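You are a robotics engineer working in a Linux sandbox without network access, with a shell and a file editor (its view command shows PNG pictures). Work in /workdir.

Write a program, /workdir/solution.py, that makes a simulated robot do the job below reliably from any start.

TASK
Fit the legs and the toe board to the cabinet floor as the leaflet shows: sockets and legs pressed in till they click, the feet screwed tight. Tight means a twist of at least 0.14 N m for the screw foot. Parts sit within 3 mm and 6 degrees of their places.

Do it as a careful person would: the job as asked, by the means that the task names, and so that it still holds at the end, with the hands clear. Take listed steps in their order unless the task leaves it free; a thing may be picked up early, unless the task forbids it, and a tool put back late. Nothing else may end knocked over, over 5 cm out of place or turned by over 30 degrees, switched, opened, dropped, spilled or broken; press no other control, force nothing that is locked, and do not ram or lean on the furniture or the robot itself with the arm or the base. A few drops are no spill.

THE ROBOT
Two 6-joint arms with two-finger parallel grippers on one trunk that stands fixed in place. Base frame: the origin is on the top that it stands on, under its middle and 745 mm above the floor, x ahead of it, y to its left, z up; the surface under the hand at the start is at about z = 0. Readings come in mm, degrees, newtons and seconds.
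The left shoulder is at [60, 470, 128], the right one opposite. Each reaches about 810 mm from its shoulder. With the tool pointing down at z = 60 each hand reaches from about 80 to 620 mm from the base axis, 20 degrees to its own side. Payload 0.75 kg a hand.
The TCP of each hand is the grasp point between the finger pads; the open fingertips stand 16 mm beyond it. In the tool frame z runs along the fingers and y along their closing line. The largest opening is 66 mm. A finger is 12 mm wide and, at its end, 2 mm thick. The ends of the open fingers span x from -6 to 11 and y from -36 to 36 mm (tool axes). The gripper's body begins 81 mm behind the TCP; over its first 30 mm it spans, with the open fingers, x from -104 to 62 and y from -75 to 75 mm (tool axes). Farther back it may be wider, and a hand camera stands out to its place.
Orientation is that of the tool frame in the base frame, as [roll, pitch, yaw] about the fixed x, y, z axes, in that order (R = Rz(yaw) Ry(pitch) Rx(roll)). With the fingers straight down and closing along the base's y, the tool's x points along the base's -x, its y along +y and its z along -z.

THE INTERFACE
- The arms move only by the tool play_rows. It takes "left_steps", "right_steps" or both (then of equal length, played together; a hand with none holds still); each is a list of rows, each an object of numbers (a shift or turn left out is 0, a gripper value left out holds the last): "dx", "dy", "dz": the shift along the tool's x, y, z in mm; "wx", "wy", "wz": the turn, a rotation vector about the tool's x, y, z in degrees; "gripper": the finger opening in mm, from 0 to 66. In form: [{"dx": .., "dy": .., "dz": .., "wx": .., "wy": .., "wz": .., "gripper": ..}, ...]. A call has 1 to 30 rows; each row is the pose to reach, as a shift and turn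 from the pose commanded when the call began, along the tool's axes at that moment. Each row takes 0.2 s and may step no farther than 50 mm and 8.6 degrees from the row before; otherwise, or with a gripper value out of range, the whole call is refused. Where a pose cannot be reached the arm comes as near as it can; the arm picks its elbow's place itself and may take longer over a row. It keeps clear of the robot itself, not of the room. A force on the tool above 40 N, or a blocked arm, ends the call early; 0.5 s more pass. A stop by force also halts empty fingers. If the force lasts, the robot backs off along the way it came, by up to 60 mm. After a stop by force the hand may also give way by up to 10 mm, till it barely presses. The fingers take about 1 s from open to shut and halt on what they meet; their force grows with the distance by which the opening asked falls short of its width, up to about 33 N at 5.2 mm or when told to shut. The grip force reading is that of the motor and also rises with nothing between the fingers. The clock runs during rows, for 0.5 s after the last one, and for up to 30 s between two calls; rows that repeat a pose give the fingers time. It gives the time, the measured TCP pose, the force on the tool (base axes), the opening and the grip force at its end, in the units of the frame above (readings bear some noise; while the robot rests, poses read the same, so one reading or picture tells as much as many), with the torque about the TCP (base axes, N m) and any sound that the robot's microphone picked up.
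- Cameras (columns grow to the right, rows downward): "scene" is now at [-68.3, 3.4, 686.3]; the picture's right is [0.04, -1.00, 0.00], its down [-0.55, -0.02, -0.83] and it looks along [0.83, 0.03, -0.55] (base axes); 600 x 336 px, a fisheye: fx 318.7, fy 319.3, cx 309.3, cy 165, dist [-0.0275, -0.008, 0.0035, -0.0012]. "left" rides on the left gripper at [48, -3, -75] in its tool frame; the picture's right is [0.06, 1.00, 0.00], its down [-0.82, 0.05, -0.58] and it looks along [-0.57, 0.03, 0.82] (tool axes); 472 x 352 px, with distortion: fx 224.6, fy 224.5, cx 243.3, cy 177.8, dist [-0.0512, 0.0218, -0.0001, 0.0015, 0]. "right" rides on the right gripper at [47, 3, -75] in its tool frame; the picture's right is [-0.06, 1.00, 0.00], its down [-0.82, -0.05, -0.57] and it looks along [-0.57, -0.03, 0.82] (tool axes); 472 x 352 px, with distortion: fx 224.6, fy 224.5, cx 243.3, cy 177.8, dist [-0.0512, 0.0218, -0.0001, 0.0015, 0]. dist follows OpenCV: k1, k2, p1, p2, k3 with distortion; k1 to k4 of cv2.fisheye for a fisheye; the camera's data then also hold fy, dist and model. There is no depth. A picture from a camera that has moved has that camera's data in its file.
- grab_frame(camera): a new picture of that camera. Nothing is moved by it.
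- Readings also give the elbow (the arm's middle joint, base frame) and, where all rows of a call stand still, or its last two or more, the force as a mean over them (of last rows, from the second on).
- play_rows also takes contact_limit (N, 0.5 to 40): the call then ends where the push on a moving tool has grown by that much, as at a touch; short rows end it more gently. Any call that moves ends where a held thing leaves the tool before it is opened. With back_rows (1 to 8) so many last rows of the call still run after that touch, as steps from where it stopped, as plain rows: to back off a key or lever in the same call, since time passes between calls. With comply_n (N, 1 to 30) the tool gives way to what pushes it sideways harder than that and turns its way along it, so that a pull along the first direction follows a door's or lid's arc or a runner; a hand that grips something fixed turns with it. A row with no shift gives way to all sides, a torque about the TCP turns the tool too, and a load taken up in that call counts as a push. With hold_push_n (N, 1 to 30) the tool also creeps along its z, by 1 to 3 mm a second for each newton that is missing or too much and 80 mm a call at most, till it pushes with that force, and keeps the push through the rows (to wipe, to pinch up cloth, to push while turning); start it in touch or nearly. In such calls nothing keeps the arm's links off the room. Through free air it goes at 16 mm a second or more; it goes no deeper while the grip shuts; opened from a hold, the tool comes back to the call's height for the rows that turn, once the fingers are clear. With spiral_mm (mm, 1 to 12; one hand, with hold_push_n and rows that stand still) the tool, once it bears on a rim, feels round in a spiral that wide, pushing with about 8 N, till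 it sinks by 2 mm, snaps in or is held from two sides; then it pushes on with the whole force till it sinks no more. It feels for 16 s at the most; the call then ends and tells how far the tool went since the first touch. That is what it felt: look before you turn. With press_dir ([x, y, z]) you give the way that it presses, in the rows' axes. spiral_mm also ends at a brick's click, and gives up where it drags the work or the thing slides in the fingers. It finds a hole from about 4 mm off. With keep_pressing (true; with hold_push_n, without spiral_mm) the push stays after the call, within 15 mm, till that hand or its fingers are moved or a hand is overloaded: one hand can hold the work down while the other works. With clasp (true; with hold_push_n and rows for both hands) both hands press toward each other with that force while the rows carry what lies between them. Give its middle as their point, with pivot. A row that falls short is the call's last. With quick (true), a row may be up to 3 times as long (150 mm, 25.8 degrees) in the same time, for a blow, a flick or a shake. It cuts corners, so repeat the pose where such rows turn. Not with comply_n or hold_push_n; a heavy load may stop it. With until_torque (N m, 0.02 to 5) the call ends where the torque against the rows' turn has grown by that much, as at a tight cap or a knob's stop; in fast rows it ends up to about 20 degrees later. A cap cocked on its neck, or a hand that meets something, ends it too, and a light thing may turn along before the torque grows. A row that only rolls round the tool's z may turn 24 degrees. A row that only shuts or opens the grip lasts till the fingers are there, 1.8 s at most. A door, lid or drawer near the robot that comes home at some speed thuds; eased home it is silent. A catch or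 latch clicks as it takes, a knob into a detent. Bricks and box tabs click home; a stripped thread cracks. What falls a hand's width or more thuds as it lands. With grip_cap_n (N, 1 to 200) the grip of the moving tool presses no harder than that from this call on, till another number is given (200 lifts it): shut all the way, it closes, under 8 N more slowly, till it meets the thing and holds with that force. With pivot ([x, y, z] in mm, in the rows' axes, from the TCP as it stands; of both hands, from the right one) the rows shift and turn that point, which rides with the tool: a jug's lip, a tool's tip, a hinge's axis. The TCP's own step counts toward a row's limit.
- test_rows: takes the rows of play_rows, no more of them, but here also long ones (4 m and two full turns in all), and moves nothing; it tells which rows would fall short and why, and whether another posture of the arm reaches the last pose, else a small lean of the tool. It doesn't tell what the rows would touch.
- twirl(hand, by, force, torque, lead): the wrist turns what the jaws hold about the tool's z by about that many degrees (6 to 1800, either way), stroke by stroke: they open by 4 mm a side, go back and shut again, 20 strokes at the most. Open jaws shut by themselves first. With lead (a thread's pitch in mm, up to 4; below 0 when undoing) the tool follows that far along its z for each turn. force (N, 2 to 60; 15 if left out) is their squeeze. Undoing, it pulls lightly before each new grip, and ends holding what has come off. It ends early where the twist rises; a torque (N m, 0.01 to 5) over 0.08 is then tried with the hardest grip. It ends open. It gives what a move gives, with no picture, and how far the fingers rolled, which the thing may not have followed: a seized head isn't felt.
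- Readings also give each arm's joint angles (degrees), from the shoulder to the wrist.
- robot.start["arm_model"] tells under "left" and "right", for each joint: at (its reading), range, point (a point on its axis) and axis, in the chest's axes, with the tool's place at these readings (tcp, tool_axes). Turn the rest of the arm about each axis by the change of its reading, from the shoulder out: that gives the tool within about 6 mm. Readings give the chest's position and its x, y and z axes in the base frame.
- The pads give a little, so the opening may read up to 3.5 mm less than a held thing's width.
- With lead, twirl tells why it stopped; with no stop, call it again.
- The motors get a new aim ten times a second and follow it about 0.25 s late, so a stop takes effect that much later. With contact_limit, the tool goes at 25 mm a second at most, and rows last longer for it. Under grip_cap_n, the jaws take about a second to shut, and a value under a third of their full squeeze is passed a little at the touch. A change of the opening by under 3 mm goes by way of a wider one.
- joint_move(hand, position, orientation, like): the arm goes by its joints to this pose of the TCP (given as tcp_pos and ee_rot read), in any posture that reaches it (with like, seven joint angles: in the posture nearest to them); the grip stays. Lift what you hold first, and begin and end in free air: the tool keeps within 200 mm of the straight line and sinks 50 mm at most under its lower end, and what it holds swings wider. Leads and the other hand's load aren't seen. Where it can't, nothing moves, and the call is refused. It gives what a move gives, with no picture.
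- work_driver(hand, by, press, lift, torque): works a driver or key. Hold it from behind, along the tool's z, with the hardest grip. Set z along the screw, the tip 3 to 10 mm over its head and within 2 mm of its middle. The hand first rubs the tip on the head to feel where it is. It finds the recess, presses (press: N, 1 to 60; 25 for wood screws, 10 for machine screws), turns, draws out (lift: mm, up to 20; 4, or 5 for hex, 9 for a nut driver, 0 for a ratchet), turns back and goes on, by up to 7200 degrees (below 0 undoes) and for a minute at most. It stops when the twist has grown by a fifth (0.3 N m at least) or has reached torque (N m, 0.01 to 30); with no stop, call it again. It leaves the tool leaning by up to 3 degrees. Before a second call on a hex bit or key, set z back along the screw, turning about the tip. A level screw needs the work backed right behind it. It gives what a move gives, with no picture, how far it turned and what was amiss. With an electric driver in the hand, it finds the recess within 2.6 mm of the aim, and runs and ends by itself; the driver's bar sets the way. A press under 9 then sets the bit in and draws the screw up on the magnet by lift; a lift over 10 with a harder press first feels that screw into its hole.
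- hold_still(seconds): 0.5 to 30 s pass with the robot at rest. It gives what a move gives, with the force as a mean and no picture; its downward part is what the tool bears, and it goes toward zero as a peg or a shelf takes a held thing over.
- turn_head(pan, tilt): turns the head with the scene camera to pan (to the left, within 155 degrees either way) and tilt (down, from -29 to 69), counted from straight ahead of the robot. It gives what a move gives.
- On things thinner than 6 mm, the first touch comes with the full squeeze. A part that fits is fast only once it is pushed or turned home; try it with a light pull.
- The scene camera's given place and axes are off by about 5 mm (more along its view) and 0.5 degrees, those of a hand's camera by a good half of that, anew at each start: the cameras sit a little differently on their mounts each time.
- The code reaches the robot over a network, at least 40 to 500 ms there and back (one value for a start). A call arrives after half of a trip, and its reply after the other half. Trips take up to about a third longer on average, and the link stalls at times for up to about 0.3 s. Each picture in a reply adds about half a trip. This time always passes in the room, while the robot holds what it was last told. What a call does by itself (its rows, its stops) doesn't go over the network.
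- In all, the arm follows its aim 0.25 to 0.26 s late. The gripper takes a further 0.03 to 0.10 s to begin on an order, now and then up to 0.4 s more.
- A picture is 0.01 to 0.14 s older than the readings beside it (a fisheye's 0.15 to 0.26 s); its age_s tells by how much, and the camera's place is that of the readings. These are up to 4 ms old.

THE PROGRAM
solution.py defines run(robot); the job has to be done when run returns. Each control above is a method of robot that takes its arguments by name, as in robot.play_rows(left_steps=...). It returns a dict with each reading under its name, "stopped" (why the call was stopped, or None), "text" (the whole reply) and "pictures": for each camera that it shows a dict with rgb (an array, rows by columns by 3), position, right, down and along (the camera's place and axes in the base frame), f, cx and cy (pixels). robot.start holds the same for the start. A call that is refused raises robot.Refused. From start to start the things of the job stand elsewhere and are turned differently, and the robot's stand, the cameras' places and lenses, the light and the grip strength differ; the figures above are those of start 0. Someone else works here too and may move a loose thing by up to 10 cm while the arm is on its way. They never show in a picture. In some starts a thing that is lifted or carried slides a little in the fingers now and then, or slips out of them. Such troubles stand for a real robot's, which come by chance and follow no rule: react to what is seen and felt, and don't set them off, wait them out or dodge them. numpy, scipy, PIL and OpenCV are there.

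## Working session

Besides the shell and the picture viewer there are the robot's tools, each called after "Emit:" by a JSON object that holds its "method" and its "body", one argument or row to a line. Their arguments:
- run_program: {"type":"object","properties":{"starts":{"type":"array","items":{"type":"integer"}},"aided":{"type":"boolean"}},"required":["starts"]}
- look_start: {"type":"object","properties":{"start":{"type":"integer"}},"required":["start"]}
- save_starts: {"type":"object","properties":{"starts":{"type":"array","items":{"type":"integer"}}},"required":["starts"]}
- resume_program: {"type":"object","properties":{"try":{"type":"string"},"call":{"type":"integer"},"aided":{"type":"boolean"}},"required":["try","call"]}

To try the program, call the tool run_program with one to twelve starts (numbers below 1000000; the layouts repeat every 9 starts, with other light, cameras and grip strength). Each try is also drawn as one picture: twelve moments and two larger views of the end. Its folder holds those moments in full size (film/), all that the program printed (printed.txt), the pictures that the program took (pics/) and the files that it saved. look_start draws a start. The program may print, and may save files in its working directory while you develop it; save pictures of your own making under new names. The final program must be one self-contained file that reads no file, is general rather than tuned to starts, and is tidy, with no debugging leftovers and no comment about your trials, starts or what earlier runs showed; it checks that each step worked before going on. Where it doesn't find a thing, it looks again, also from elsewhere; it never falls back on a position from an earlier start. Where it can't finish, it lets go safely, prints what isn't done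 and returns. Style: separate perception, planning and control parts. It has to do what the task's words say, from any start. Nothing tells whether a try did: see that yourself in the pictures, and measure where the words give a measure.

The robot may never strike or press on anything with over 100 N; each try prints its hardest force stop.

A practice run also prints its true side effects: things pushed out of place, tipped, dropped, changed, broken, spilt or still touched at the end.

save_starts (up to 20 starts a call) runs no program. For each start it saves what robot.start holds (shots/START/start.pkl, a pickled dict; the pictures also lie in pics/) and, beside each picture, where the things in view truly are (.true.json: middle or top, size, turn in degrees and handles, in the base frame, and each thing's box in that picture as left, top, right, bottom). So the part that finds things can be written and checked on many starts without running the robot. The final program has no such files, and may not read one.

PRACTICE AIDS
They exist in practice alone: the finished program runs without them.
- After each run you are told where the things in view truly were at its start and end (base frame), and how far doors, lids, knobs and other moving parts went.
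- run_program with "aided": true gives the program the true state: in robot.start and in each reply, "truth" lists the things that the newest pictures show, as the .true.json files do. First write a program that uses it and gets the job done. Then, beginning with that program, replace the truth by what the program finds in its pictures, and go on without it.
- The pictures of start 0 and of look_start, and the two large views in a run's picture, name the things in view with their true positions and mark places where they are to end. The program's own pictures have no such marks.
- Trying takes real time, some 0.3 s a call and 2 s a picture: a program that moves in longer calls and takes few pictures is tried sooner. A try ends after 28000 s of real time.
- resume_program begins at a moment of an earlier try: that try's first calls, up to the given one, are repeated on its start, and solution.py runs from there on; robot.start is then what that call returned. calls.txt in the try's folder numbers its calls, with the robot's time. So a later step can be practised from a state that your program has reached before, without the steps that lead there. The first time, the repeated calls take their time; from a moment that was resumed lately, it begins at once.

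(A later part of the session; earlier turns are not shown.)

```bash
cd /workdir && cut -c1-260 runs/014_start0/printed.txt
```

```text
   1     1  resync> True
   3     6  resync> True
  10    15 survey> [527.  61.  30.] easel [array([172.2,  24.1,  -0.1])] missing {}
  12    21  look> l [ 5.9 -9.6 -0.9 -3.2  1.7 -0.1] sup 0.86/403 
  14    24  look> l [ 2.  -1.2 -0.2  0.3  0.2  0.1] sup 0.95/223 
  16    28  look> l [ 1.1 -0.8  0.3 -0.  -0.  -0.1] sup 0.96/365 
  18    30  look> l [ 0.3  0.3 -0.6  0.1  0.   0. ] sup 0.98/266 
  18    30 calibrate> [ 0.95 -0.75  1.58  0.08  0.13 -0.05]
  21    39  look> r [ 8.2 -8.5 -4.5 -1.2 -1.3 -0.3] sup 0.87/411 
  23    43  look> r [-2.8 -0.6  0.7  0.1  0.   0. ] sup 0.96/310 
  25    47  look> r [ 0.2  2.   0.9 -0.  -0.   0. ] sup 0.96/375 
  27    49  look> r [ 0.2  0.3 -0.1  0.  -0.   0. ] sup 0.98/247 
  27    49 calibrate> [ 0.57 -2.47  3.92  0.1   0.01  0.18]
  27    49 install ==== socket 1
  27    49  pick right socket [ 551.5 -150.    25. ] lean [-0. -0.] tilt 12 daz 8
  29    53   look> r [-0.1 -0.5  0.  -0.  -0.1 -0. ] sup 0.80/332 socket [ 550.1 -150.    25. ] lean [-0. -0.] sup 0.74/103 est-true [ 0.1 -0.  -0.5] true [550.0, -150.0, 33.0] y90.0 t0
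  33    59    settle> [-0.1 -0.2 -1.5]
  34    60   clasp> w 40.1 miss [-0.1  0.2 -2.7]
  35    62  put_in [475. -35.  30.] tilt 12 daz 4
  37    64   look> r [-0.1 -0.1 -0.2 -0.   0.1 -0. ] sup 0.94/440 socket [474.3 -34.2  56.2] lean [-0.7 -0.5] sup 0.70/87 est-true [ 0.2 -0.2 -0.3] true [474.0, -34.0, 64.0] y99.0 t0
  40    69   settle> [0.8 0.1 1.9]
  41    71   bear> 2 miss [ 0.4  0.5 -0. ] z 35.0 F [2.3 2.4 8.6] w 40.1 []
  42    72   bear> 3 miss [0.4 0.5 4.5] z 34.5 F [ 2.5  3.9 13.9] w 40.1 []
  43    74   bear> 8 miss [0.6 0.8 4.1] z 34.1 F [-7.8 -7.2 13.2] w 40.1 []
  44    75   bear> 14 miss [0.8 1.2 3.4] z 33.4 F [-7.4 -7.2 17.4] w 40.1 []
  45    77   bear> 20 miss [ 0.5  1.4 -0.7] z 29.3 F [ 6.6  7.3 26.4] w 40.1 ['snap']
  46    78   bear> 26 miss [ 0.2  1.5 -0.9] z 29.1 F [10.7 11.5 32.8] w 40.1 ['snap']
  50    83   look> r [-0.  -0.2  0.  -0.   0.   0. ] sup 0.93/472 socket [475.1 -35.   30. ] lean [0.1 0.1] sup 0.73/108 est-true [0.1 0.  0.5] true [475.0, -35.0, 37.0] y99.0 t0
  50    83 install> ok
  50    83 install ==== leg 1
  51    89  pick left leg [637.1 279.9  12. ] lean [ 0. -0.] tilt 30 daz -1
  53    93   look> l [ 0.2 -0.5  0.1 -0.   0.1  0. ] sup 0.62/309 leg [636.9 279.6  11.9] lean [-0.  0.] sup 0.35/159 est-true [-0.1 -0.4 -0.1] true [637.0, 280.0, 46.0] y90.0 t0
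  55    96    settle> [ 0.  -0.2 -0.8]
  56    97   clasp> w 30.9 miss [ 0.   0.1 -1.5]
  57    99  put_in [475. -35.  34.] tilt 30 daz 0
  59   103   look> l [-0.6  0.3 -0.1  0.1 -0.   0. ] sup 0.76/337 leg [475.1 -37.8  68.8] lean [ 0.1 -0.8] sup 0.61/163 est-true [ 1.2 -1.3 -1.2] true [474.0, -37.0, 104.0] y60.0 t0 | socket [475.1 -35.   29.9] lean [0.1 0.2] sup 0.79/47 est-true [0.1 0.1 0.4]
  61   106   settle> [-0.5  0.   0.3]
  62   108   bear> 2 miss [ 0.1 -0.3  1.5] z 51.5 F [-1.3  2.3  4.4] w 30.9 []
  63   109   bear> 3 miss [ 1.1 -0.4 -1. ] z 33.0 F [ 2.8 -5.3  8.6] w 30.9 ['snap']
  64   111   bear> 8 miss [ 1.8 -0.6 -1. ] z 33.0 F [0.  1.6 7.2] w 30.9 ['snap']
  68   116   look> l [ 0.2 -0.1 -0.  -0.   0.   0. ] sup 0.75/356 leg [475.1 -34.4  32.7] lean [ 0.5 -0.7] sup 0.57/154 est-true [ 0.4  0.2 -1.3] true [475.0, -35.0, 68.0] y60.0 t0
  68   116 install> ok
  68   116 install ==== clip 1
  69   122  pick right clip [ 456.6 -150.    38. ] lean [-0. -0.] yaw 0.8 tilt 18 daz -7
  71   126   look> r [ 0.8  0.1  0.1  0.  -0.2 -0. ] sup 0.85/529 clip [ 455.1 -150.4   38.3] lean [-0. -0.] yaw 0.1 sup 0.90/184 est-true [ 0.1 -0.4  0.3] true [439.0, -150.0, 31.0] y90.0 t0
  73   128    settle> [-0.2 -0.3  0.2]
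  74   130   clasp> w 41.8 miss [-0.2 -0.4 -1. ]
  75   132  put_in [475. -35.  56.] tilt 18 daz -16
  77   135   look> r [-0.2 -0.2 -0.2  0.   0.1  0.1] sup 0.75/597 clip [474.8 -34.1 118.5] lean [-1.4  0.3] yaw -0.4 sup 0.55/284 est-true [0.  0.  0.1] true [459.0, -34.0, 111.0] y90.0 t0 | leg [475.1 -34.6  32.8] lean [ 0.2 -0.2] sup 0.78/74 est-true [ 0.2  
  79   139   settle> [-0.7 -0.5  0.7]
  80   140   bear> 2 miss [-0.7 -0.2 -4.7] z 91.3 F [1.1 1.8 2.8] w 41.8 []
  81   142   bear> 1.0 miss [-0.6  0.2 -2. ] z 80.7 F [2.2 1.6 3.7] w 41.8 []
  82   143   bear> 1.0 miss [-1.2  0.1 -1.7] z 67.6 F [1.2 2.  3. ] w 41.8 []
  83   145   bear> 1.0 miss [-0.6  1.   0.2] z 56.2 F [1.9 2.7 6.4] w 41.8 []
  87   149   look> r [-0.1  0.2 -0.   0.  -0.1  0. ] sup 0.80/582 clip [475.3 -34.1  55.8] lean [0.1 0.4] yaw 0.3 sup 0.64/146 est-true [ 0.3 -0.3 -0.2] true [459.0, -34.0, 49.0] y90.0 t0
  87   149 install> ok
  87   149 install ==== foot 1
  88   156  pick left foot [635.8 357.4  34. ] lean [ 0. -0.] tilt 30 daz 22
  90   159   look> l [ 0.3  0.4  0.1  0.  -0.  -0. ] sup 0.91/188 foot [637.  358.1  34.1] lean [-0.  0.] sup 0.91/118 est-true [ 0.   0.1 -0.3] true [637.0, 358.0, 32.0] y90.0 t0
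  92   162    settle> [-0.3  0.7 -0.5]
  93   164   clasp> w 44.9 miss [-0.3  0.5 -1. ]
  94   165  put_in [475. -35. 113.] tilt 30 daz 0
  96   170   look> l [-0.3 -0.3 -0.3 -0.  -0.1  0.1] sup 0.77/452 foot [474.  -36.4 136. ] lean [-0.8  0.2] sup 0.87/87 est-true [ 0.  -0.5  0.6] true [474.0, -36.0, 133.0] y29.0 t0 | leg [475.1 -34.7  32.8] lean [ 0.2 -0.6] sup 0.50/109 est-true [ 0.2 -0.  -1
 101   177   settle> [0.2 1.  0.7]
 102   179   bear> 2 miss [-0.4  0.6 -1.1] z 113.9 F [ 13.4 -17.7   3.7] w 44.9 []
 103   180   bear> 1.0 miss [-0.1  0.2  0.9] z 113.9 F [ 12.3 -16.5   0.8] w 44.9 []
 107   185   look> l [-0.  -0.2 -0.2 -0.  -0.   0. ] sup 0.85/430 foot [474.9 -34.9 113.5] lean [-0.1  0.1] sup 0.91/116 est-true [-0.1  0.1  0.1] true [475.0, -35.0, 111.0] y29.0 t0
 107   185 install> ok
 107   185 screw 1
 110   196  look> r [ 0.1 -0.8 -0.2  0.   0.  -0. ] sup 0.81/439 foot [475.5 -36.1 113.2] lean [-0.5  0.6] sup 0.89/121 est-true [ 0.5 -1.1 -0.2] true [475.0, -35.0, 111.0] y29.0 t0
 114   202   settle> [-0.3  0.2 -2.2]
 116   208   sweep> miss [ 0.7 -0.8 -1.4] M [0.18 0.03 0.23] F [ -8.7 -14.7  -2. ] 
 118   210  stroke> [ 42. 115. -25. 139.] push 0 stop False miss [ 0.6 -0.9 -1.3] [][('cli', [459.0, -33.0, 49.0], 89.0, 0), ('leg', [474.0, -35.0, 69.0], 59.0, 0), ('foo', [474.0, -35.0, 111.0], -110.0, 0), ('soc', [474.0, -35.0, 38.0], 98.0, 0)]
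 119   215  sweep> miss [-0.1 -0.6  0.8] M [ 0.01 -0.17 -0.2 ] F [-12.7  -7.3  -2.7] 
 119   215   settle> [-0.1 -0.6  0.8]
 121   221   sweep> miss [ 0.9 -1.1  0.6] M [-0.08 -0.03  0.2 ] F [ -8.2 -13.    0.4] 
 123   222  stroke> [ 42. 115. -25. 139.] push 0 stop False miss [ 1.  -1.   0.5] [][('cli', [459.0, -34.0, 50.0], 89.0, 1), ('leg', [475.0, -35.0, 69.0], 59.0, 1), ('foo', [476.0, -36.0, 110.0], 111.0, 1), ('soc', [475.0, -35.0, 38.0], 98.0, 1)]
 124   227  sweep> miss [-0.5  0.3  0.8] M [ 0.   -0.19 -0.2 ] F [-14.   -8.2  -2.4] 
 124   227   settle> [-0.5  0.3  0.8]
 126   233   sweep> miss [ 1.9 -1.  -0.6] M [0.03 0.11 0.24] F [ -9.4 -16.3   0.1] 
 128   235  stroke> [ 42. 115. -25. 139.] push 0 stop False miss [ 1.9 -0.9 -0.7] [][('cli', [459.0, -33.0, 49.0], 88.0, 0), ('leg', [474.0, -34.0, 69.0], 58.0, 0), ('foo', [474.0, -34.0, 108.0], -28.0, 0), ('soc', [474.0, -34.0, 38.0], 97.0, 0)]
 129   240  sweep> miss [0.7 0.1 0.3] M [-0.02 -0.22 -0.18] F [-11.6  -6.5  -1.4] 
 129   240   settle> [0.7 0.1 0.3]
 131   246   sweep> miss [ 0.6 -1.2 -0.2] M [-0.01 -0.03  0.24] F [-10.1 -16.   -0.5] 
 133   247  stroke> [ 42. 115. -25. 139.] push 0 stop False miss [ 0.7 -0.8 -0.4] [][('cli', [459.0, -33.0, 50.0], 88.0, 1), ('leg', [475.0, -35.0, 69.0], 58.0, 1), ('foo', [475.0, -36.0, 107.0], -167.0, 1), ('soc', [475.0, -35.0, 38.0], 97.0, 1)]
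 134   252  sweep> miss [0.  0.4 0.7] M [ 0.02 -0.25 -0.18] F [-14.2  -8.7  -1.9] 
 134   252   settle> [0.  0.4 0.7]
 136   258   sweep> miss [ 1.6 -1.7 -0.1] M [-0.04  0.21  0.17] F [-0.9 -3.3  2.4] 
 138   259  stroke> [ 42. 115. -25. 139.] push 0 stop False miss [ 1.6 -1.6 -1.3] [][('cli', [459.0, -33.0, 50.0], 88.0, 1), ('leg', [474.0, -35.0, 69.0], 58.0, 0), ('foo', [474.0, -35.0, 106.0], 54.0, 0), ('soc', [474.0, -35.0, 38.0], 96.0, 0)]
 139   264  sweep> miss [ 0.5 -0.3  0.1] M [ 0.01 -0.15 -0.16] F [-8.5 -5.6 -1.1] 
 139   264   settle> [ 0.5 -0.3  0.1]
 141   270   sweep> miss [ 1.5 -0.9 -0.2] M [0.09 0.06 0.21] F [ -9.9 -16.1  -0.6] 
 143   272  stroke> [ 42. 115. -25. 139.] push 0 stop False miss [ 1.4 -1.  -0.1] [][('cli', [459.0, -33.0, 50.0], 87.0, 1), ('leg', [475.0, -35.0, 69.0], 57.0, 1), ('foo', [475.0, -35.0, 105.0], -85.0, 1), ('soc', [475.0, -35.0, 38.0], 96.0, 1)]
 144   277  sweep> miss [-0.1  0.8 -0. ] M [ 0.02 -0.19 -0.2 ] F [-13.8  -8.9  -1.8] 
 144   277   settle> [-0.1  0.8 -0. ]
 146   283   sweep> miss [ 1.3 -1.3 -0. ] M [-0.04 -0.05  0.21] F [ -8.9 -15.7   0.3] 
 148   284  stroke> [ 42. 115. -25. 140.] push 0 stop False miss [ 1.3 -1.2 -0. ] [][('cli', [459.0, -33.0, 50.0], 87.0, 1), ('leg', [475.0, -35.0, 69.0], 57.0, 0), ('foo', [475.0, -35.0, 104.0], 135.0, 0), ('soc', [474.0, -35.0, 38.0], 96.0, 0)]
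 149   288  sweep> miss [ 0.5 -0.6  0.6] M [ 0.   -0.23 -0.16] F [-14.6  -8.5  -2.3] 
 149   288   settle> [ 0.5 -0.6  0.6]
 151   294   sweep> miss [ 1.8 -0.7 -0. ] M [0.23 0.01 0.22] F [ -6.2 -10.5  -0.2] 
 153   296  stroke> [ 42. 115.   4. 111.] push 0 stop False miss [ 1.8 -0.8 -0. ] [][('cli', [460.0, -33.0, 50.0], 86.0, 1), ('leg', [475.0, -35.0, 69.0], 56.0, 1), ('foo', [476.0, -35.0, 103.0], 24.0, 1), ('soc', [475.0, -35.0, 38.0], 95.0, 1)]
 154   299  sweep> miss [1.  0.6 1.4] M [ 0.02 -0.18 -0.15] F [-9.1 -6.3 -0.4] 
 154   299   settle> [1.  0.6 1.4]
 156   302   bear> 12 miss [0.4 1.3 1.4] z 0.0 F [ 1.2  1.  17.4] w 44.5 []
 157   306   sweep> miss [1.5 0.7 1. ] M [0.14 0.08 0.29] F [-3.  -4.9 12.9] 
 160   310  stroke> [42. 74. 17. 56.] push 12 stop False miss [1.6 0.9 1.1] [][('cli', [459.0, -33.0, 49.0], 85.0, 0), ('leg', [474.0, -35.0, 68.0], 53.0, 0), ('foo', [474.0, -35.0, 102.0], -33.0, 0), ('soc', [474.0, -35.0, 37.0], 92.0, 0)]
 161   313  sweep> miss [-0.1  0.7  1.1] M [-0.02 -0.23 -0.12] F [-7.9 -5.  -0.7] 
 161   313   settle> [-0.1  0.7  1.1]
 163   316   bear> 16 miss [-0.5  1.1  1.4] z 0.0 F [ 3.8  2.4 22.1] w 45.2 []
 164   321   sweep> miss [0.1 0.8 1.6] M [0.23 0.   0.39] F [-5.1 -7.9 15.7] 
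 167   324  stroke> [42. 74. 17. 57.] push 16 stop False miss [0.2 0.8 1.8] [][('cli', [459.0, -32.0, 49.0], 82.0, 0), ('leg', [474.0, -34.0, 68.0], 7.0, 0), ('foo', [474.0, -34.0, 102.0], -89.0, 0), ('soc', [474.0, -34.0, 38.0], 46.0, 0)]
 168   327  sweep> miss [0.6 0.5 0.7] M [ 0.   -0.22 -0.15] F [-8.7 -5.5 -1.2] 
 168   327   settle> [0.6 0.5 0.7]
 170   330   bear> 20 miss [-0.6  1.4  0.8] z 0.0 F [ 6.1  4.3 26. ] w 45.2 []
 171   335   sweep> miss [0.7 0.5 1. ] M [ 0.35 -0.03  0.36] F [-2.8 -5.8 18.5] 
 174   338  stroke> [42. 74. 17. 57.] push 20 stop False miss [0.7 0.6 1.3] [][('cli', [460.0, -31.0, 49.0], 73.0, 0), ('leg', [474.0, -35.0, 68.0], -50.0, 0), ('foo', [474.0, -34.0, 102.0], -146.0, 0), ('soc', [474.0, -35.0, 37.0], -11.0, 0)]
 175   341  sweep> miss [ 0.6 -0.   0.6] M [ 0.05 -0.22 -0.14] F [-8.1 -6.  -0.2] 
 175   341   settle> [ 0.6 -0.   0.6]
 177   344   bear> 24 miss [-0.5  1.5  0.4] z 0.0 F [ 6.   4.1 32.7] w 45.6 []
 178   348   sweep> miss [0.1 0.1 0.5] M [0.31 0.1  0.38] F [-4.5 -7.6 22.3] 
 181   351  stroke> [42. 74. 17. 57.] push 24 stop False miss [0.7 0.6 0.8] [][('cli', [460.0, -30.0, 49.0], 70.0, 0), ('leg', [474.0, -35.0, 68.0], -106.0, 0), ('foo', [474.0, -35.0, 102.0], 158.0, 0), ('soc', [474.0, -35.0, 38.0], -67.0, 0)]
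 182   354  sweep> miss [0.4 0.2 1.8] M [ 0.04 -0.23 -0.12] F [-9.  -6.5 -0.3] 
 182   354   settle> [0.4 0.2 1.8]
 184   357   bear> 24 miss [-0.2  1.5  1.9] z 0.0 F [ 2.6  1.2 31.4] w 45.2 []
 185   362   sweep> miss [0.3 0.2 1.9] M [0.39 0.04 0.35] F [-4.4 -7.3 23.1] 
 188   365  stroke> [42. 74. 17. 57.] push 24 stop False miss [0.4 0.4 2.2] [][('cli', [461.0, -28.0, 49.0], 64.0, 0), ('leg', [474.0, -35.0, 68.0], -163.0, 0), ('foo', [474.0, -35.0, 102.0], 101.0, 0), ('soc', [474.0, -35.0, 38.0], -124.0, 0)]
 189   368  sweep> miss [0.3 0.3 1. ] M [ 0.04 -0.22 -0.12] F [-9.1 -5.2 -0.5] 
 189   368   settle> [0.3 0.3 1. ]
 191   371   bear> 24 miss [-0.4  1.4  0.3] z 0.0 F [-0.1  0.8 27.3] w 44.5 []
 192   374   sweep> miss [-1.3 -0.6  0.9] M [ 0.1  -0.26 -0.2 ] F [-2.5 -1.5  0. ] stopped in row 7 (right hand): the torque grew by the amount asked; the commanded pose is now the measured one
 195   376  stroke> [42. 74. 17. 22.] push 24 stop True miss [-0.6  1.1  4.1] [][('cli', [460.0, -28.0, 49.0], 62.0, 1), ('leg', [474.0, -36.0, 69.0], 175.0, 1), ('foo', [473.0, -36.0, 102.0], 79.0, 1), ('soc', [474.0, -35.0, 38.0], -146.0, 1)]
 197   378  look> r [ 0.4  0.4  0.3 -0.   0.   0.1] sup 0.95/434 foot [473.5 -36.4 104.8] lean [-0.6  0.2] sup 0.88/108 est-true [ 0.5 -0.4  0.4] true [473.0, -36.0, 102.0] y79.0 t1
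 198   378 look> r [ 0.  0.  0. -0.  0.  0.] sup 0.94/434 
 198   378 adjust foot [473.5 -36.4 104.8] lean [-0.6  0.2]
 199   380  resync> True
 201   382  look> r [ 0.2  0.1  0.2 -0.  -0.  -0. ] sup 0.84/611 foot [473.2 -36.8 105.2] lean [-0.9  0.7] sup 0.92/119 est-true [ 0.3 -0.9  0.8] true [473.0, -36.0, 102.0] y79.0 t1
 203   385   settle> [ 0.5 -0.6 -0.1]
 204   387  clasp> w 45.2 miss [ 0.9 -0.4 -0.5]
 209   393  settle> [ 1.2 -0.5 -0.3]
 213   397  look> r [-0.3  0.1 -0.1 -0.   0.1  0. ] sup 0.89/542 foot [476.2 -35.7 105.1] lean [0.6 1.1] sup 0.94/117 est-true [ 0.2 -0.7  0.7] true [476.0, -35.0, 102.0] y60.0 t1
cpu 11 time 402.3 calls 214
```

View /workdir/runs/014_start5/film.png

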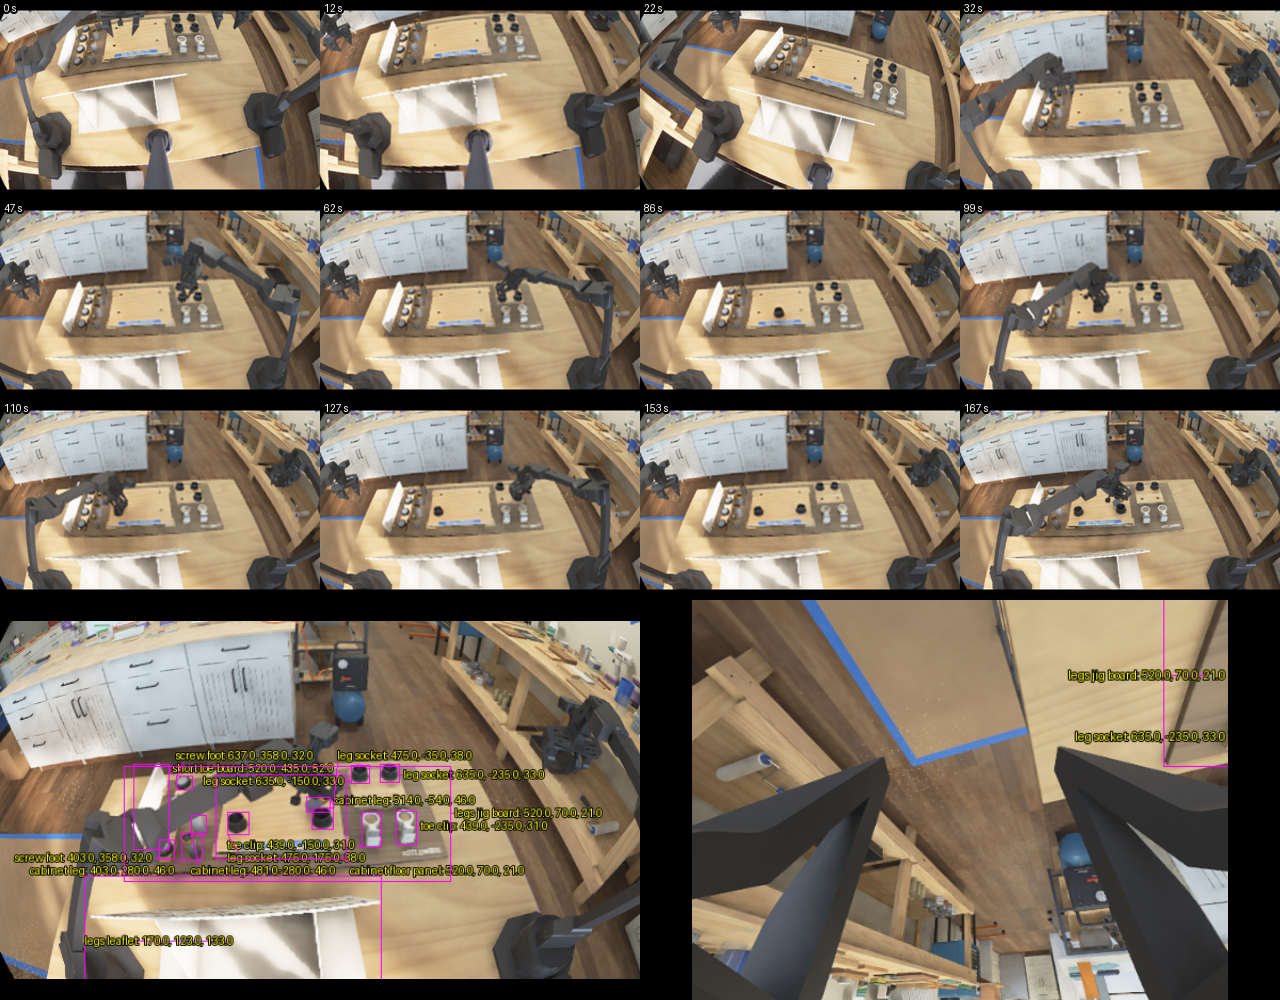

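```bash
cd /workdir && for s in 1 2 8; do echo "== $s"; grep -E "stroke>|foot .*true|sweep>.*M" runs/014_start$s/printed.txt | sed -e "s/\[\('...'\), \[[^]]*\]/[\1/g" -e "s/(\('...'\), \[[0-9.-]*, [0-9.-]*, /(\1 [/g" | cut -c1-230 | tail -32; done
```

```text
== 1
 115   204   look> l [ 0.   0.2  0.2  0.  -0.   0. ] sup 0.87/217 foot [481.1 358.1  34. ] lean [-0. -0.] sup 0.90/117 est-true [ 0.1  0.1 -0.4] true [481.0, 358.0, 32.0] y90.0 t0
 121   215   look> l [ 0.1  0.  -0.1  0.  -0.1  0. ] sup 0.89/748 foot [475.4 174.1 134.1] lean [-0.1  0.3] sup 0.83/94 est-true [ 0.5  0.  -0.3] true [475.0, 174.0, 132.0] y20.0 t0 | leg [474.2 175.4  34.1] lean [ 0.4 -0. ] sup 0
 128   224   look> l [-0.  -0.2 -0.1 -0.   0.  -0. ] sup 0.91/687 foot [474.7 174.9 113.4] lean [-0.1 -0.1] sup 0.91/116 est-true [ 0.7 -0.1 -0. ] true [474.0, 175.0, 111.0] y20.0 t0
 131   233  look> l [ 0.1 -0.3  0.   0.  -0.1  0. ] sup 0.91/596 foot [474.8 175.  113.7] lean [-0.2 -0.1] sup 0.85/125 est-true [0.8 0.  0.3] true [474.0, 175.0, 111.0] y20.0 t0
 135   246   sweep> miss [-0.1  0.4 -3.2] M [-0.03 -0.11  0.02] F [ 5.9 -4.2 -3.4] 
 137   248  stroke> [   0.  126. -199.  325.] push 0 stop False miss [-0.2  0.4 -2.9] [][('cli' [49.0], 91.0, 0), ('leg' [68.0], 110.0, 0), ('foo' [108.0], 55.0, 0), ('soc' [38.0], 118.0, 0)]
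 139   258  sweep> miss [-0.1  0.3  0.6] M [0.14 0.11 0.  ] F [11.3 -7.9  0.4] 
 142   269   sweep> miss [-0.3  0.5 -2.1] M [ 0.02 -0.02  0.07] F [ 5.4 -5.1 -0.5] 
 144   271  stroke> [   0.  126. -199.  325.] push 0 stop False miss [-0.3  0.6 -2. ] [][('cli' [49.0], 91.0, 0), ('leg' [68.0], 109.0, 0), ('foo' [106.0], 91.0, 0), ('soc' [38.0], 117.0, 0)]
 146   281  sweep> miss [ 0.5  0.1 -0.3] M [ 0.1   0.22 -0.02] F [12.5 -9.4  1.4] 
 149   293   sweep> miss [ 0.1  0.5 -2.6] M [0.21 0.05 0.09] F [10.3 -8.2  0.1] 
 151   294  stroke> [   0.  126. -199.  325.] push 0 stop False miss [ 0.1  0.5 -2.5] [][('cli' [49.0], 91.0, 0), ('leg' [68.0], 109.0, 0), ('foo' [103.0], 126.0, 0), ('soc' [38.0], 117.0, 0)]
 153   304  sweep> miss [-0.7  0.6  0.1] M [-0.21 -0.16  0.  ] F [ 0.2 -1.5 -3.8] 
 155   310   sweep> miss [ 0.1  0.7 -0.6] M [0.14 0.1  0.07] F [-6.3  4.4 -0.4] 
 157   311  stroke> [  0. 126.  14. 111.] push 0 stop False miss [ 0.4  0.4 -0.3] [][('cli' [49.0], 89.0, 0), ('leg' [68.0], 86.0, 0), ('foo' [102.0], 15.0, 0), ('soc' [38.0], 94.0, 0)]
 158   313  sweep> miss [ 0.9  0.1 -0.1] M [-0.01  0.02  0.01] F [-6.8  4.6 -0.5] 
 161   322   sweep> miss [-0.3  0.1  0.7] M [-0.19  0.    0.19] F [ 6.  -4.2  7.6] 
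 164   325  stroke> [  0.  -8. -65.  56.] push 12 stop False miss [0.3 0.2 0.8] [][('cli' [49.0], 89.0, 0), ('leg' [68.0], 43.0, 0), ('foo' [102.0], -40.0, 0), ('soc' [38.0], 52.0, 0)]
 165   328  sweep> miss [-1.8  0.  -0.8] M [0.04 0.1  0.03] F [ 12.9 -10.3   1.3] 
 168   333   sweep> miss [-0.7  0.4 -1. ] M [ 0.11  0.07 -0.1 ] F [ 5.7 -4.9  5.1] stopped in row 5 (left hand): the torque grew by the amount asked; the commanded pose is now the measured one
 171   336  stroke> [  0.  -8. -65.  13.] push 16 stop True miss [ 0.4 -0.4  2.4] [][('cli' [49.0], 88.0, 0), ('leg' [68.0], 37.0, 0), ('foo' [102.0], -53.0, 0), ('soc' [38.0], 45.0, 0)]
 173   338  look> l [-0.4 -0.3  0.3  0.1  0.1  0.1] sup 0.91/596 foot [475.2 174.9 105. ] lean [-0.2  0.1] sup 0.97/121 est-true [ 0.2 -0.1  0.6] true [475.0, 175.0, 102.0] y-53.0 t0
== 2
 172   352  sweep> miss [ 0.1 -0.2 -1. ] M [-0.03 -0.14 -0.14] F [-16.7  -9.1  -0.6] 
 174   358   sweep> miss [-0.3  1.2 -0.7] M [ 0.31 -0.1   0.22] F [-11.  -13.1  -1.6] 
 176   359  stroke> [54. 74.  4. 71.] push 0 stop False miss [0.  1.  1.4] ['snap'][('leg' [69.0], -32.0, 1), ('soc' [38.0], 77.0, 1), ('foo' [104.0], -144.0, 1)]
 177   363  sweep> miss [-0.3  0.1 -0.2] M [-0.06 -0.16 -0.12] F [-17.   -9.3  -1.5] 
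 179   369   sweep> miss [-0.8  0.6  0.6] M [ 0.39 -0.09  0.17] F [ -9.3 -12.2  -1.2] 
 181   370  stroke> [54. 74.  4. 70.] push 0 stop False miss [-0.7 -0.4 -0.2] ['snap'][('leg' [69.0], -33.0, 1), ('soc' [38.0], 76.0, 1), ('foo' [103.0], 146.0, 1)]
 182   375  sweep> miss [-0.  -0.1  0.3] M [-0.04 -0.14 -0.1 ] F [-16.4  -9.3  -0.8] 
 184   380   sweep> miss [ 0.6 -0.2  0.7] M [ 0.2 -0.2  0.2] F [-10.  -13.3  -2.1] 
 186   381  stroke> [54. 74.  4. 71.] push 0 stop False miss [ 0.7 -0.9  0.7] ['snap'][('leg' [69.0], -33.0, 1), ('soc' [38.0], 75.0, 1), ('foo' [103.0], 76.0, 1)]
 187   386  sweep> miss [-0.3 -0.5  0. ] M [-0.03 -0.15 -0.15] F [-17.6  -8.5  -0.7] 
 189   389   sweep> miss [ 1.2 -0.3  0.6] M [-0.04  0.24  0.07] F [14.2 10.7 -1.6] 
 191   391  stroke> [54. 74. 43. 31.] push 0 stop False miss [ 0.3 -0.1  1.2] ['snap'][('leg' [69.0], -47.0, 0), ('soc' [38.0], 61.0, 0), ('foo' [102.0], 44.0, 0)]
 192   394  sweep> miss [-0.6  1.   0.5] M [-0.01 -0.18 -0.11] F [-15.3  -8.4  -0.3] 
 195   401   sweep> miss [1.6 0.7 0.6] M [ 0.52 -0.18  0.3 ] F [-4.8 -6.7 12.6] 
 198   404  stroke> [54. 68. 10. 57.] push 12 stop False miss [2.1 0.4 1. ] ['snap'][('leg' [68.0], -90.0, 0), ('soc' [38.0], 18.0, 0), ('foo' [102.0], -14.0, 0)]
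 199   407  sweep> miss [-0.2  0.1  0.4] M [-0.06 -0.16 -0.09] F [-14.1  -9.2  -0.8] 
 202   415   sweep> miss [0.5 0.1 0.7] M [0.28 0.04 0.34] F [-7.5 -9.  17.9] 
 205   418  stroke> [54. 68. 10. 57.] push 16 stop False miss [ 0.1 -0.3 -0. ] ['snap'][('leg' [68.0], -141.0, 0), ('soc' [38.0], -33.0, 0), ('foo' [102.0], -70.0, 0)]
 206   422  sweep> miss [ 0.7 -0.5  0.4] M [-0.04 -0.19 -0.15] F [-14.6  -8.7   0.2] 
 209   432   sweep> miss [-0.1 -0.5  1.5] M [ 0.28 -0.01  0.3 ] F [ -8.6 -11.   20.8] 
 212   436  stroke> [54. 68. 10. 57.] push 20 stop False miss [0.6 0.5 1.8] ['snap'][('leg' [68.0], 163.0, 0), ('soc' [37.0], -89.0, 0), ('foo' [102.0], -126.0, 0)]
 213   439  sweep> miss [1.1 0.5 2. ] M [-0.12  0.05  0.15] F [0.1 0.3 2.2] 
 216   447   sweep> miss [ 1.4 -1.1  2.1] M [ 0.32 -0.07  0.38] F [ -7.9 -11.6  23.8] 
 219   451  stroke> [54. 68. 10. 57.] push 24 stop False miss [2.2 0.9 2.6] ['snap'][('leg' [68.0], 107.0, 0), ('soc' [38.0], -145.0, 0), ('foo' [102.0], 178.0, 0)]
 220   454  sweep> miss [-0.9  1.2  0.2] M [-0.03 -0.16 -0.1 ] F [-14.7  -7.8  -0.5] 
 223   464   sweep> miss [ 0.9 -1.3  0.9] M [ 0.36 -0.1   0.31] F [ -6.7 -10.6  22.5] 
 226   467  stroke> [54. 68. 10. 57.] push 24 stop False miss [ 0.7 -0.1  0.4] ['snap'][('leg' [68.0], 50.0, 0), ('soc' [38.0], 158.0, 0), ('foo' [102.0], 121.0, 0)]
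 227   470  sweep> miss [ 0.8 -0.6  0.8] M [ 0.09 -0.08 -0.14] F [-15.   -7.2  -1.2] 
 230   478   sweep> miss [ 1.1 -0.8  1.7] M [ 0.47 -0.21  0.4 ] F [-6.4 -9.7 22.4] 
 233   481  stroke> [54. 68. 10. 57.] push 24 stop False miss [0.3 0.4 0.8] ['snap'][('leg' [68.0], -8.0, 0), ('soc' [38.0], 101.0, 0), ('foo' [102.0], 63.0, 0)]
 234   484  sweep> miss [-0.1  1.2  2. ] M [-0.02 -0.14 -0.12] F [-13.   -7.9   0.5] 
 236   486  look> r [ 0.   0.1  0.1  0.1  0.  -0. ] sup 0.73/275 foot [604.2 -36.  104.6] lean [-0.4  0. ] sup 0.74/108 est-true [ 0.2 -1.   0.2] true [604.0, -35.0, 102.0] y63.0 t0
== 8
 139   286  sweep> miss [0.2 0.3 0.4] M [-0.01 -0.17 -0.15] F [-13.   -6.1  -0.5] 
 141   290   sweep> miss [0.2 0.5 0.6] M [ 0.33 -0.09  0.21] F [-10.7 -13.7   0. ] 
 143   292  stroke> [54. 78. -2. 80.] push 0 stop False miss [0.1 0.1 0.6] ['snap'][('soc' [38.0], 84.0, 0), ('leg' [68.0], -25.0, 0), ('foo' [104.0], -172.0, 0)]
 144   295  sweep> miss [0.  0.1 0.3] M [-0.05 -0.21 -0.16] F [-17.   -8.4  -0.8] 
 146   301   sweep> miss [0.2 0.5 0.6] M [ 0.24 -0.1   0.19] F [-12.1 -14.1  -1. ] 
 148   302  stroke> [54. 78. -2. 80.] push 0 stop False miss [0.2 0.1 0.5] ['snap'][('soc' [38.0], 83.0, 0), ('leg' [68.0], -25.0, 0), ('foo' [103.0], 108.0, 0)]
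 149   306  sweep> miss [-0.3  0.5  0.2] M [-0.03 -0.19 -0.19] F [-17.3  -9.6  -0.7] 
 151   310   sweep> miss [-0.   1.2  0.5] M [ 0.25 -0.17  0.22] F [-11.2 -14.4  -1.2] 
 153   312  stroke> [54. 78. -2. 80.] push 0 stop False miss [-0.1  1.   0.3] ['snap'][('soc' [38.0], 83.0, 1), ('leg' [68.0], -26.0, 1), ('foo' [102.0], 28.0, 1)]
 154   316  sweep> miss [ 0.3 -0.1  0.7] M [-0.03 -0.17 -0.14] F [-16.9  -8.6   0. ] 
 156   319   sweep> miss [0.6 1.  1.5] M [0.18 0.   0.08] F [-2.2 -2.1  1.7] 
 158   321  stroke> [54. 78. 35. 44.] push 0 stop False miss [2.  0.1 1.8] ['snap'][('soc' [38.0], 68.0, 0), ('leg' [69.0], -41.0, 0), ('foo' [102.0], -16.0, 0)]
 159   323  sweep> miss [-0.1 -0.1  0.4] M [-0.01 -0.2  -0.16] F [-13.9  -7.1   0.3] 
 162   333   sweep> miss [-0.4  0.8  0.1] M [ 0.19 -0.08  0.25] F [-7.8 -7.8 13. ] 
 165   336  stroke> [54. 67. 10. 57.] push 12 stop False miss [0.1 0.8 1.3] ['snap'][('soc' [38.0], 26.0, 0), ('leg' [68.0], -82.0, 0), ('foo' [102.0], -73.0, 0)]
 166   339  sweep> miss [-0.4  0.9 -0.2] M [-0.04 -0.21 -0.15] F [-14.6  -7.6  -0.2] 
 169   349   sweep> miss [0.2 0.7 0.3] M [ 0.31 -0.01  0.3 ] F [-5.6 -7.4 15.6] 
 172   352  stroke> [54. 67. 10. 57.] push 16 stop False miss [0.9 0.6 1.6] ['snap'][('soc' [37.0], -30.0, 0), ('leg' [68.0], -139.0, 0), ('foo' [102.0], -129.0, 0)]
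 173   355  sweep> miss [-0.1 -0.1  0.1] M [-0.01 -0.19 -0.17] F [-12.4  -7.5   0.5] 
 176   363   sweep> miss [0.7 0.4 1. ] M [ 0.24 -0.01  0.25] F [-5.1 -6.5 19.4] 
 179   366  stroke> [54. 67. 10. 57.] push 20 stop False miss [1.4 0.3 2.5] ['snap'][('soc' [37.0], -88.0, 0), ('leg' [68.0], 164.0, 0), ('foo' [102.0], 173.0, 0)]
 180   369  sweep> miss [0.3 0.5 0.7] M [-0.02 -0.17 -0.11] F [-9.5 -5.4  0.3] 
 183   378   sweep> miss [0.3 0.3 0.6] M [ 0.42 -0.16  0.32] F [-6.5 -9.4 23. ] 
 186   382  stroke> [54. 67. 10. 57.] push 24 stop False miss [1.1 0.4 2.2] ['snap'][('soc' [37.0], -145.0, 0), ('leg' [68.0], 107.0, 0), ('foo' [102.0], 116.0, 0)]
 187   385  sweep> miss [ 0.2  0.1 -0.5] M [ 0.03 -0.2  -0.15] F [-13.3  -7.   -0.5] 
 190   395   sweep> miss [-0.1 -0.5 -0.1] M [ 0.37 -0.16  0.29] F [-5.9 -8.5 22.3] 
 193   398  stroke> [54. 67. 10. 57.] push 24 stop False miss [0.2 0.  0.4] ['snap'][('soc' [38.0], 159.0, 0), ('leg' [68.0], 50.0, 0), ('foo' [102.0], 60.0, 0)]
 194   401  sweep> miss [ 0.3 -0.4 -0.1] M [-0.03 -0.21 -0.15] F [-14.2  -7.7  -0.5] 
 197   410   sweep> miss [ 0.3 -0.4  0.7] M [ 0.4  -0.1   0.37] F [ -7.4 -10.8  23.3] 
 200   413  stroke> [54. 67. 10. 57.] push 24 stop False miss [ 0.7 -0.3  1.9] ['snap'][('soc' [37.0], 103.0, 0), ('leg' [68.0], -6.0, 0), ('foo' [102.0], 4.0, 0)]
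 201   416  sweep> miss [ 0.3 -0.2 -0.1] M [-0.02 -0.21 -0.16] F [-13.1  -7.    0.2] 
 203   417  look> r [ 0.4  0.1  0.2  0.  -0.  -0. ] sup 0.86/280 foot [604.2 -35.7 104. ] lean [-0.2 -0.1] sup 0.76/102 est-true [ 0.2 -0.7 -0.4] true [604.0, -35.0, 102.0] y4.0 t0
```

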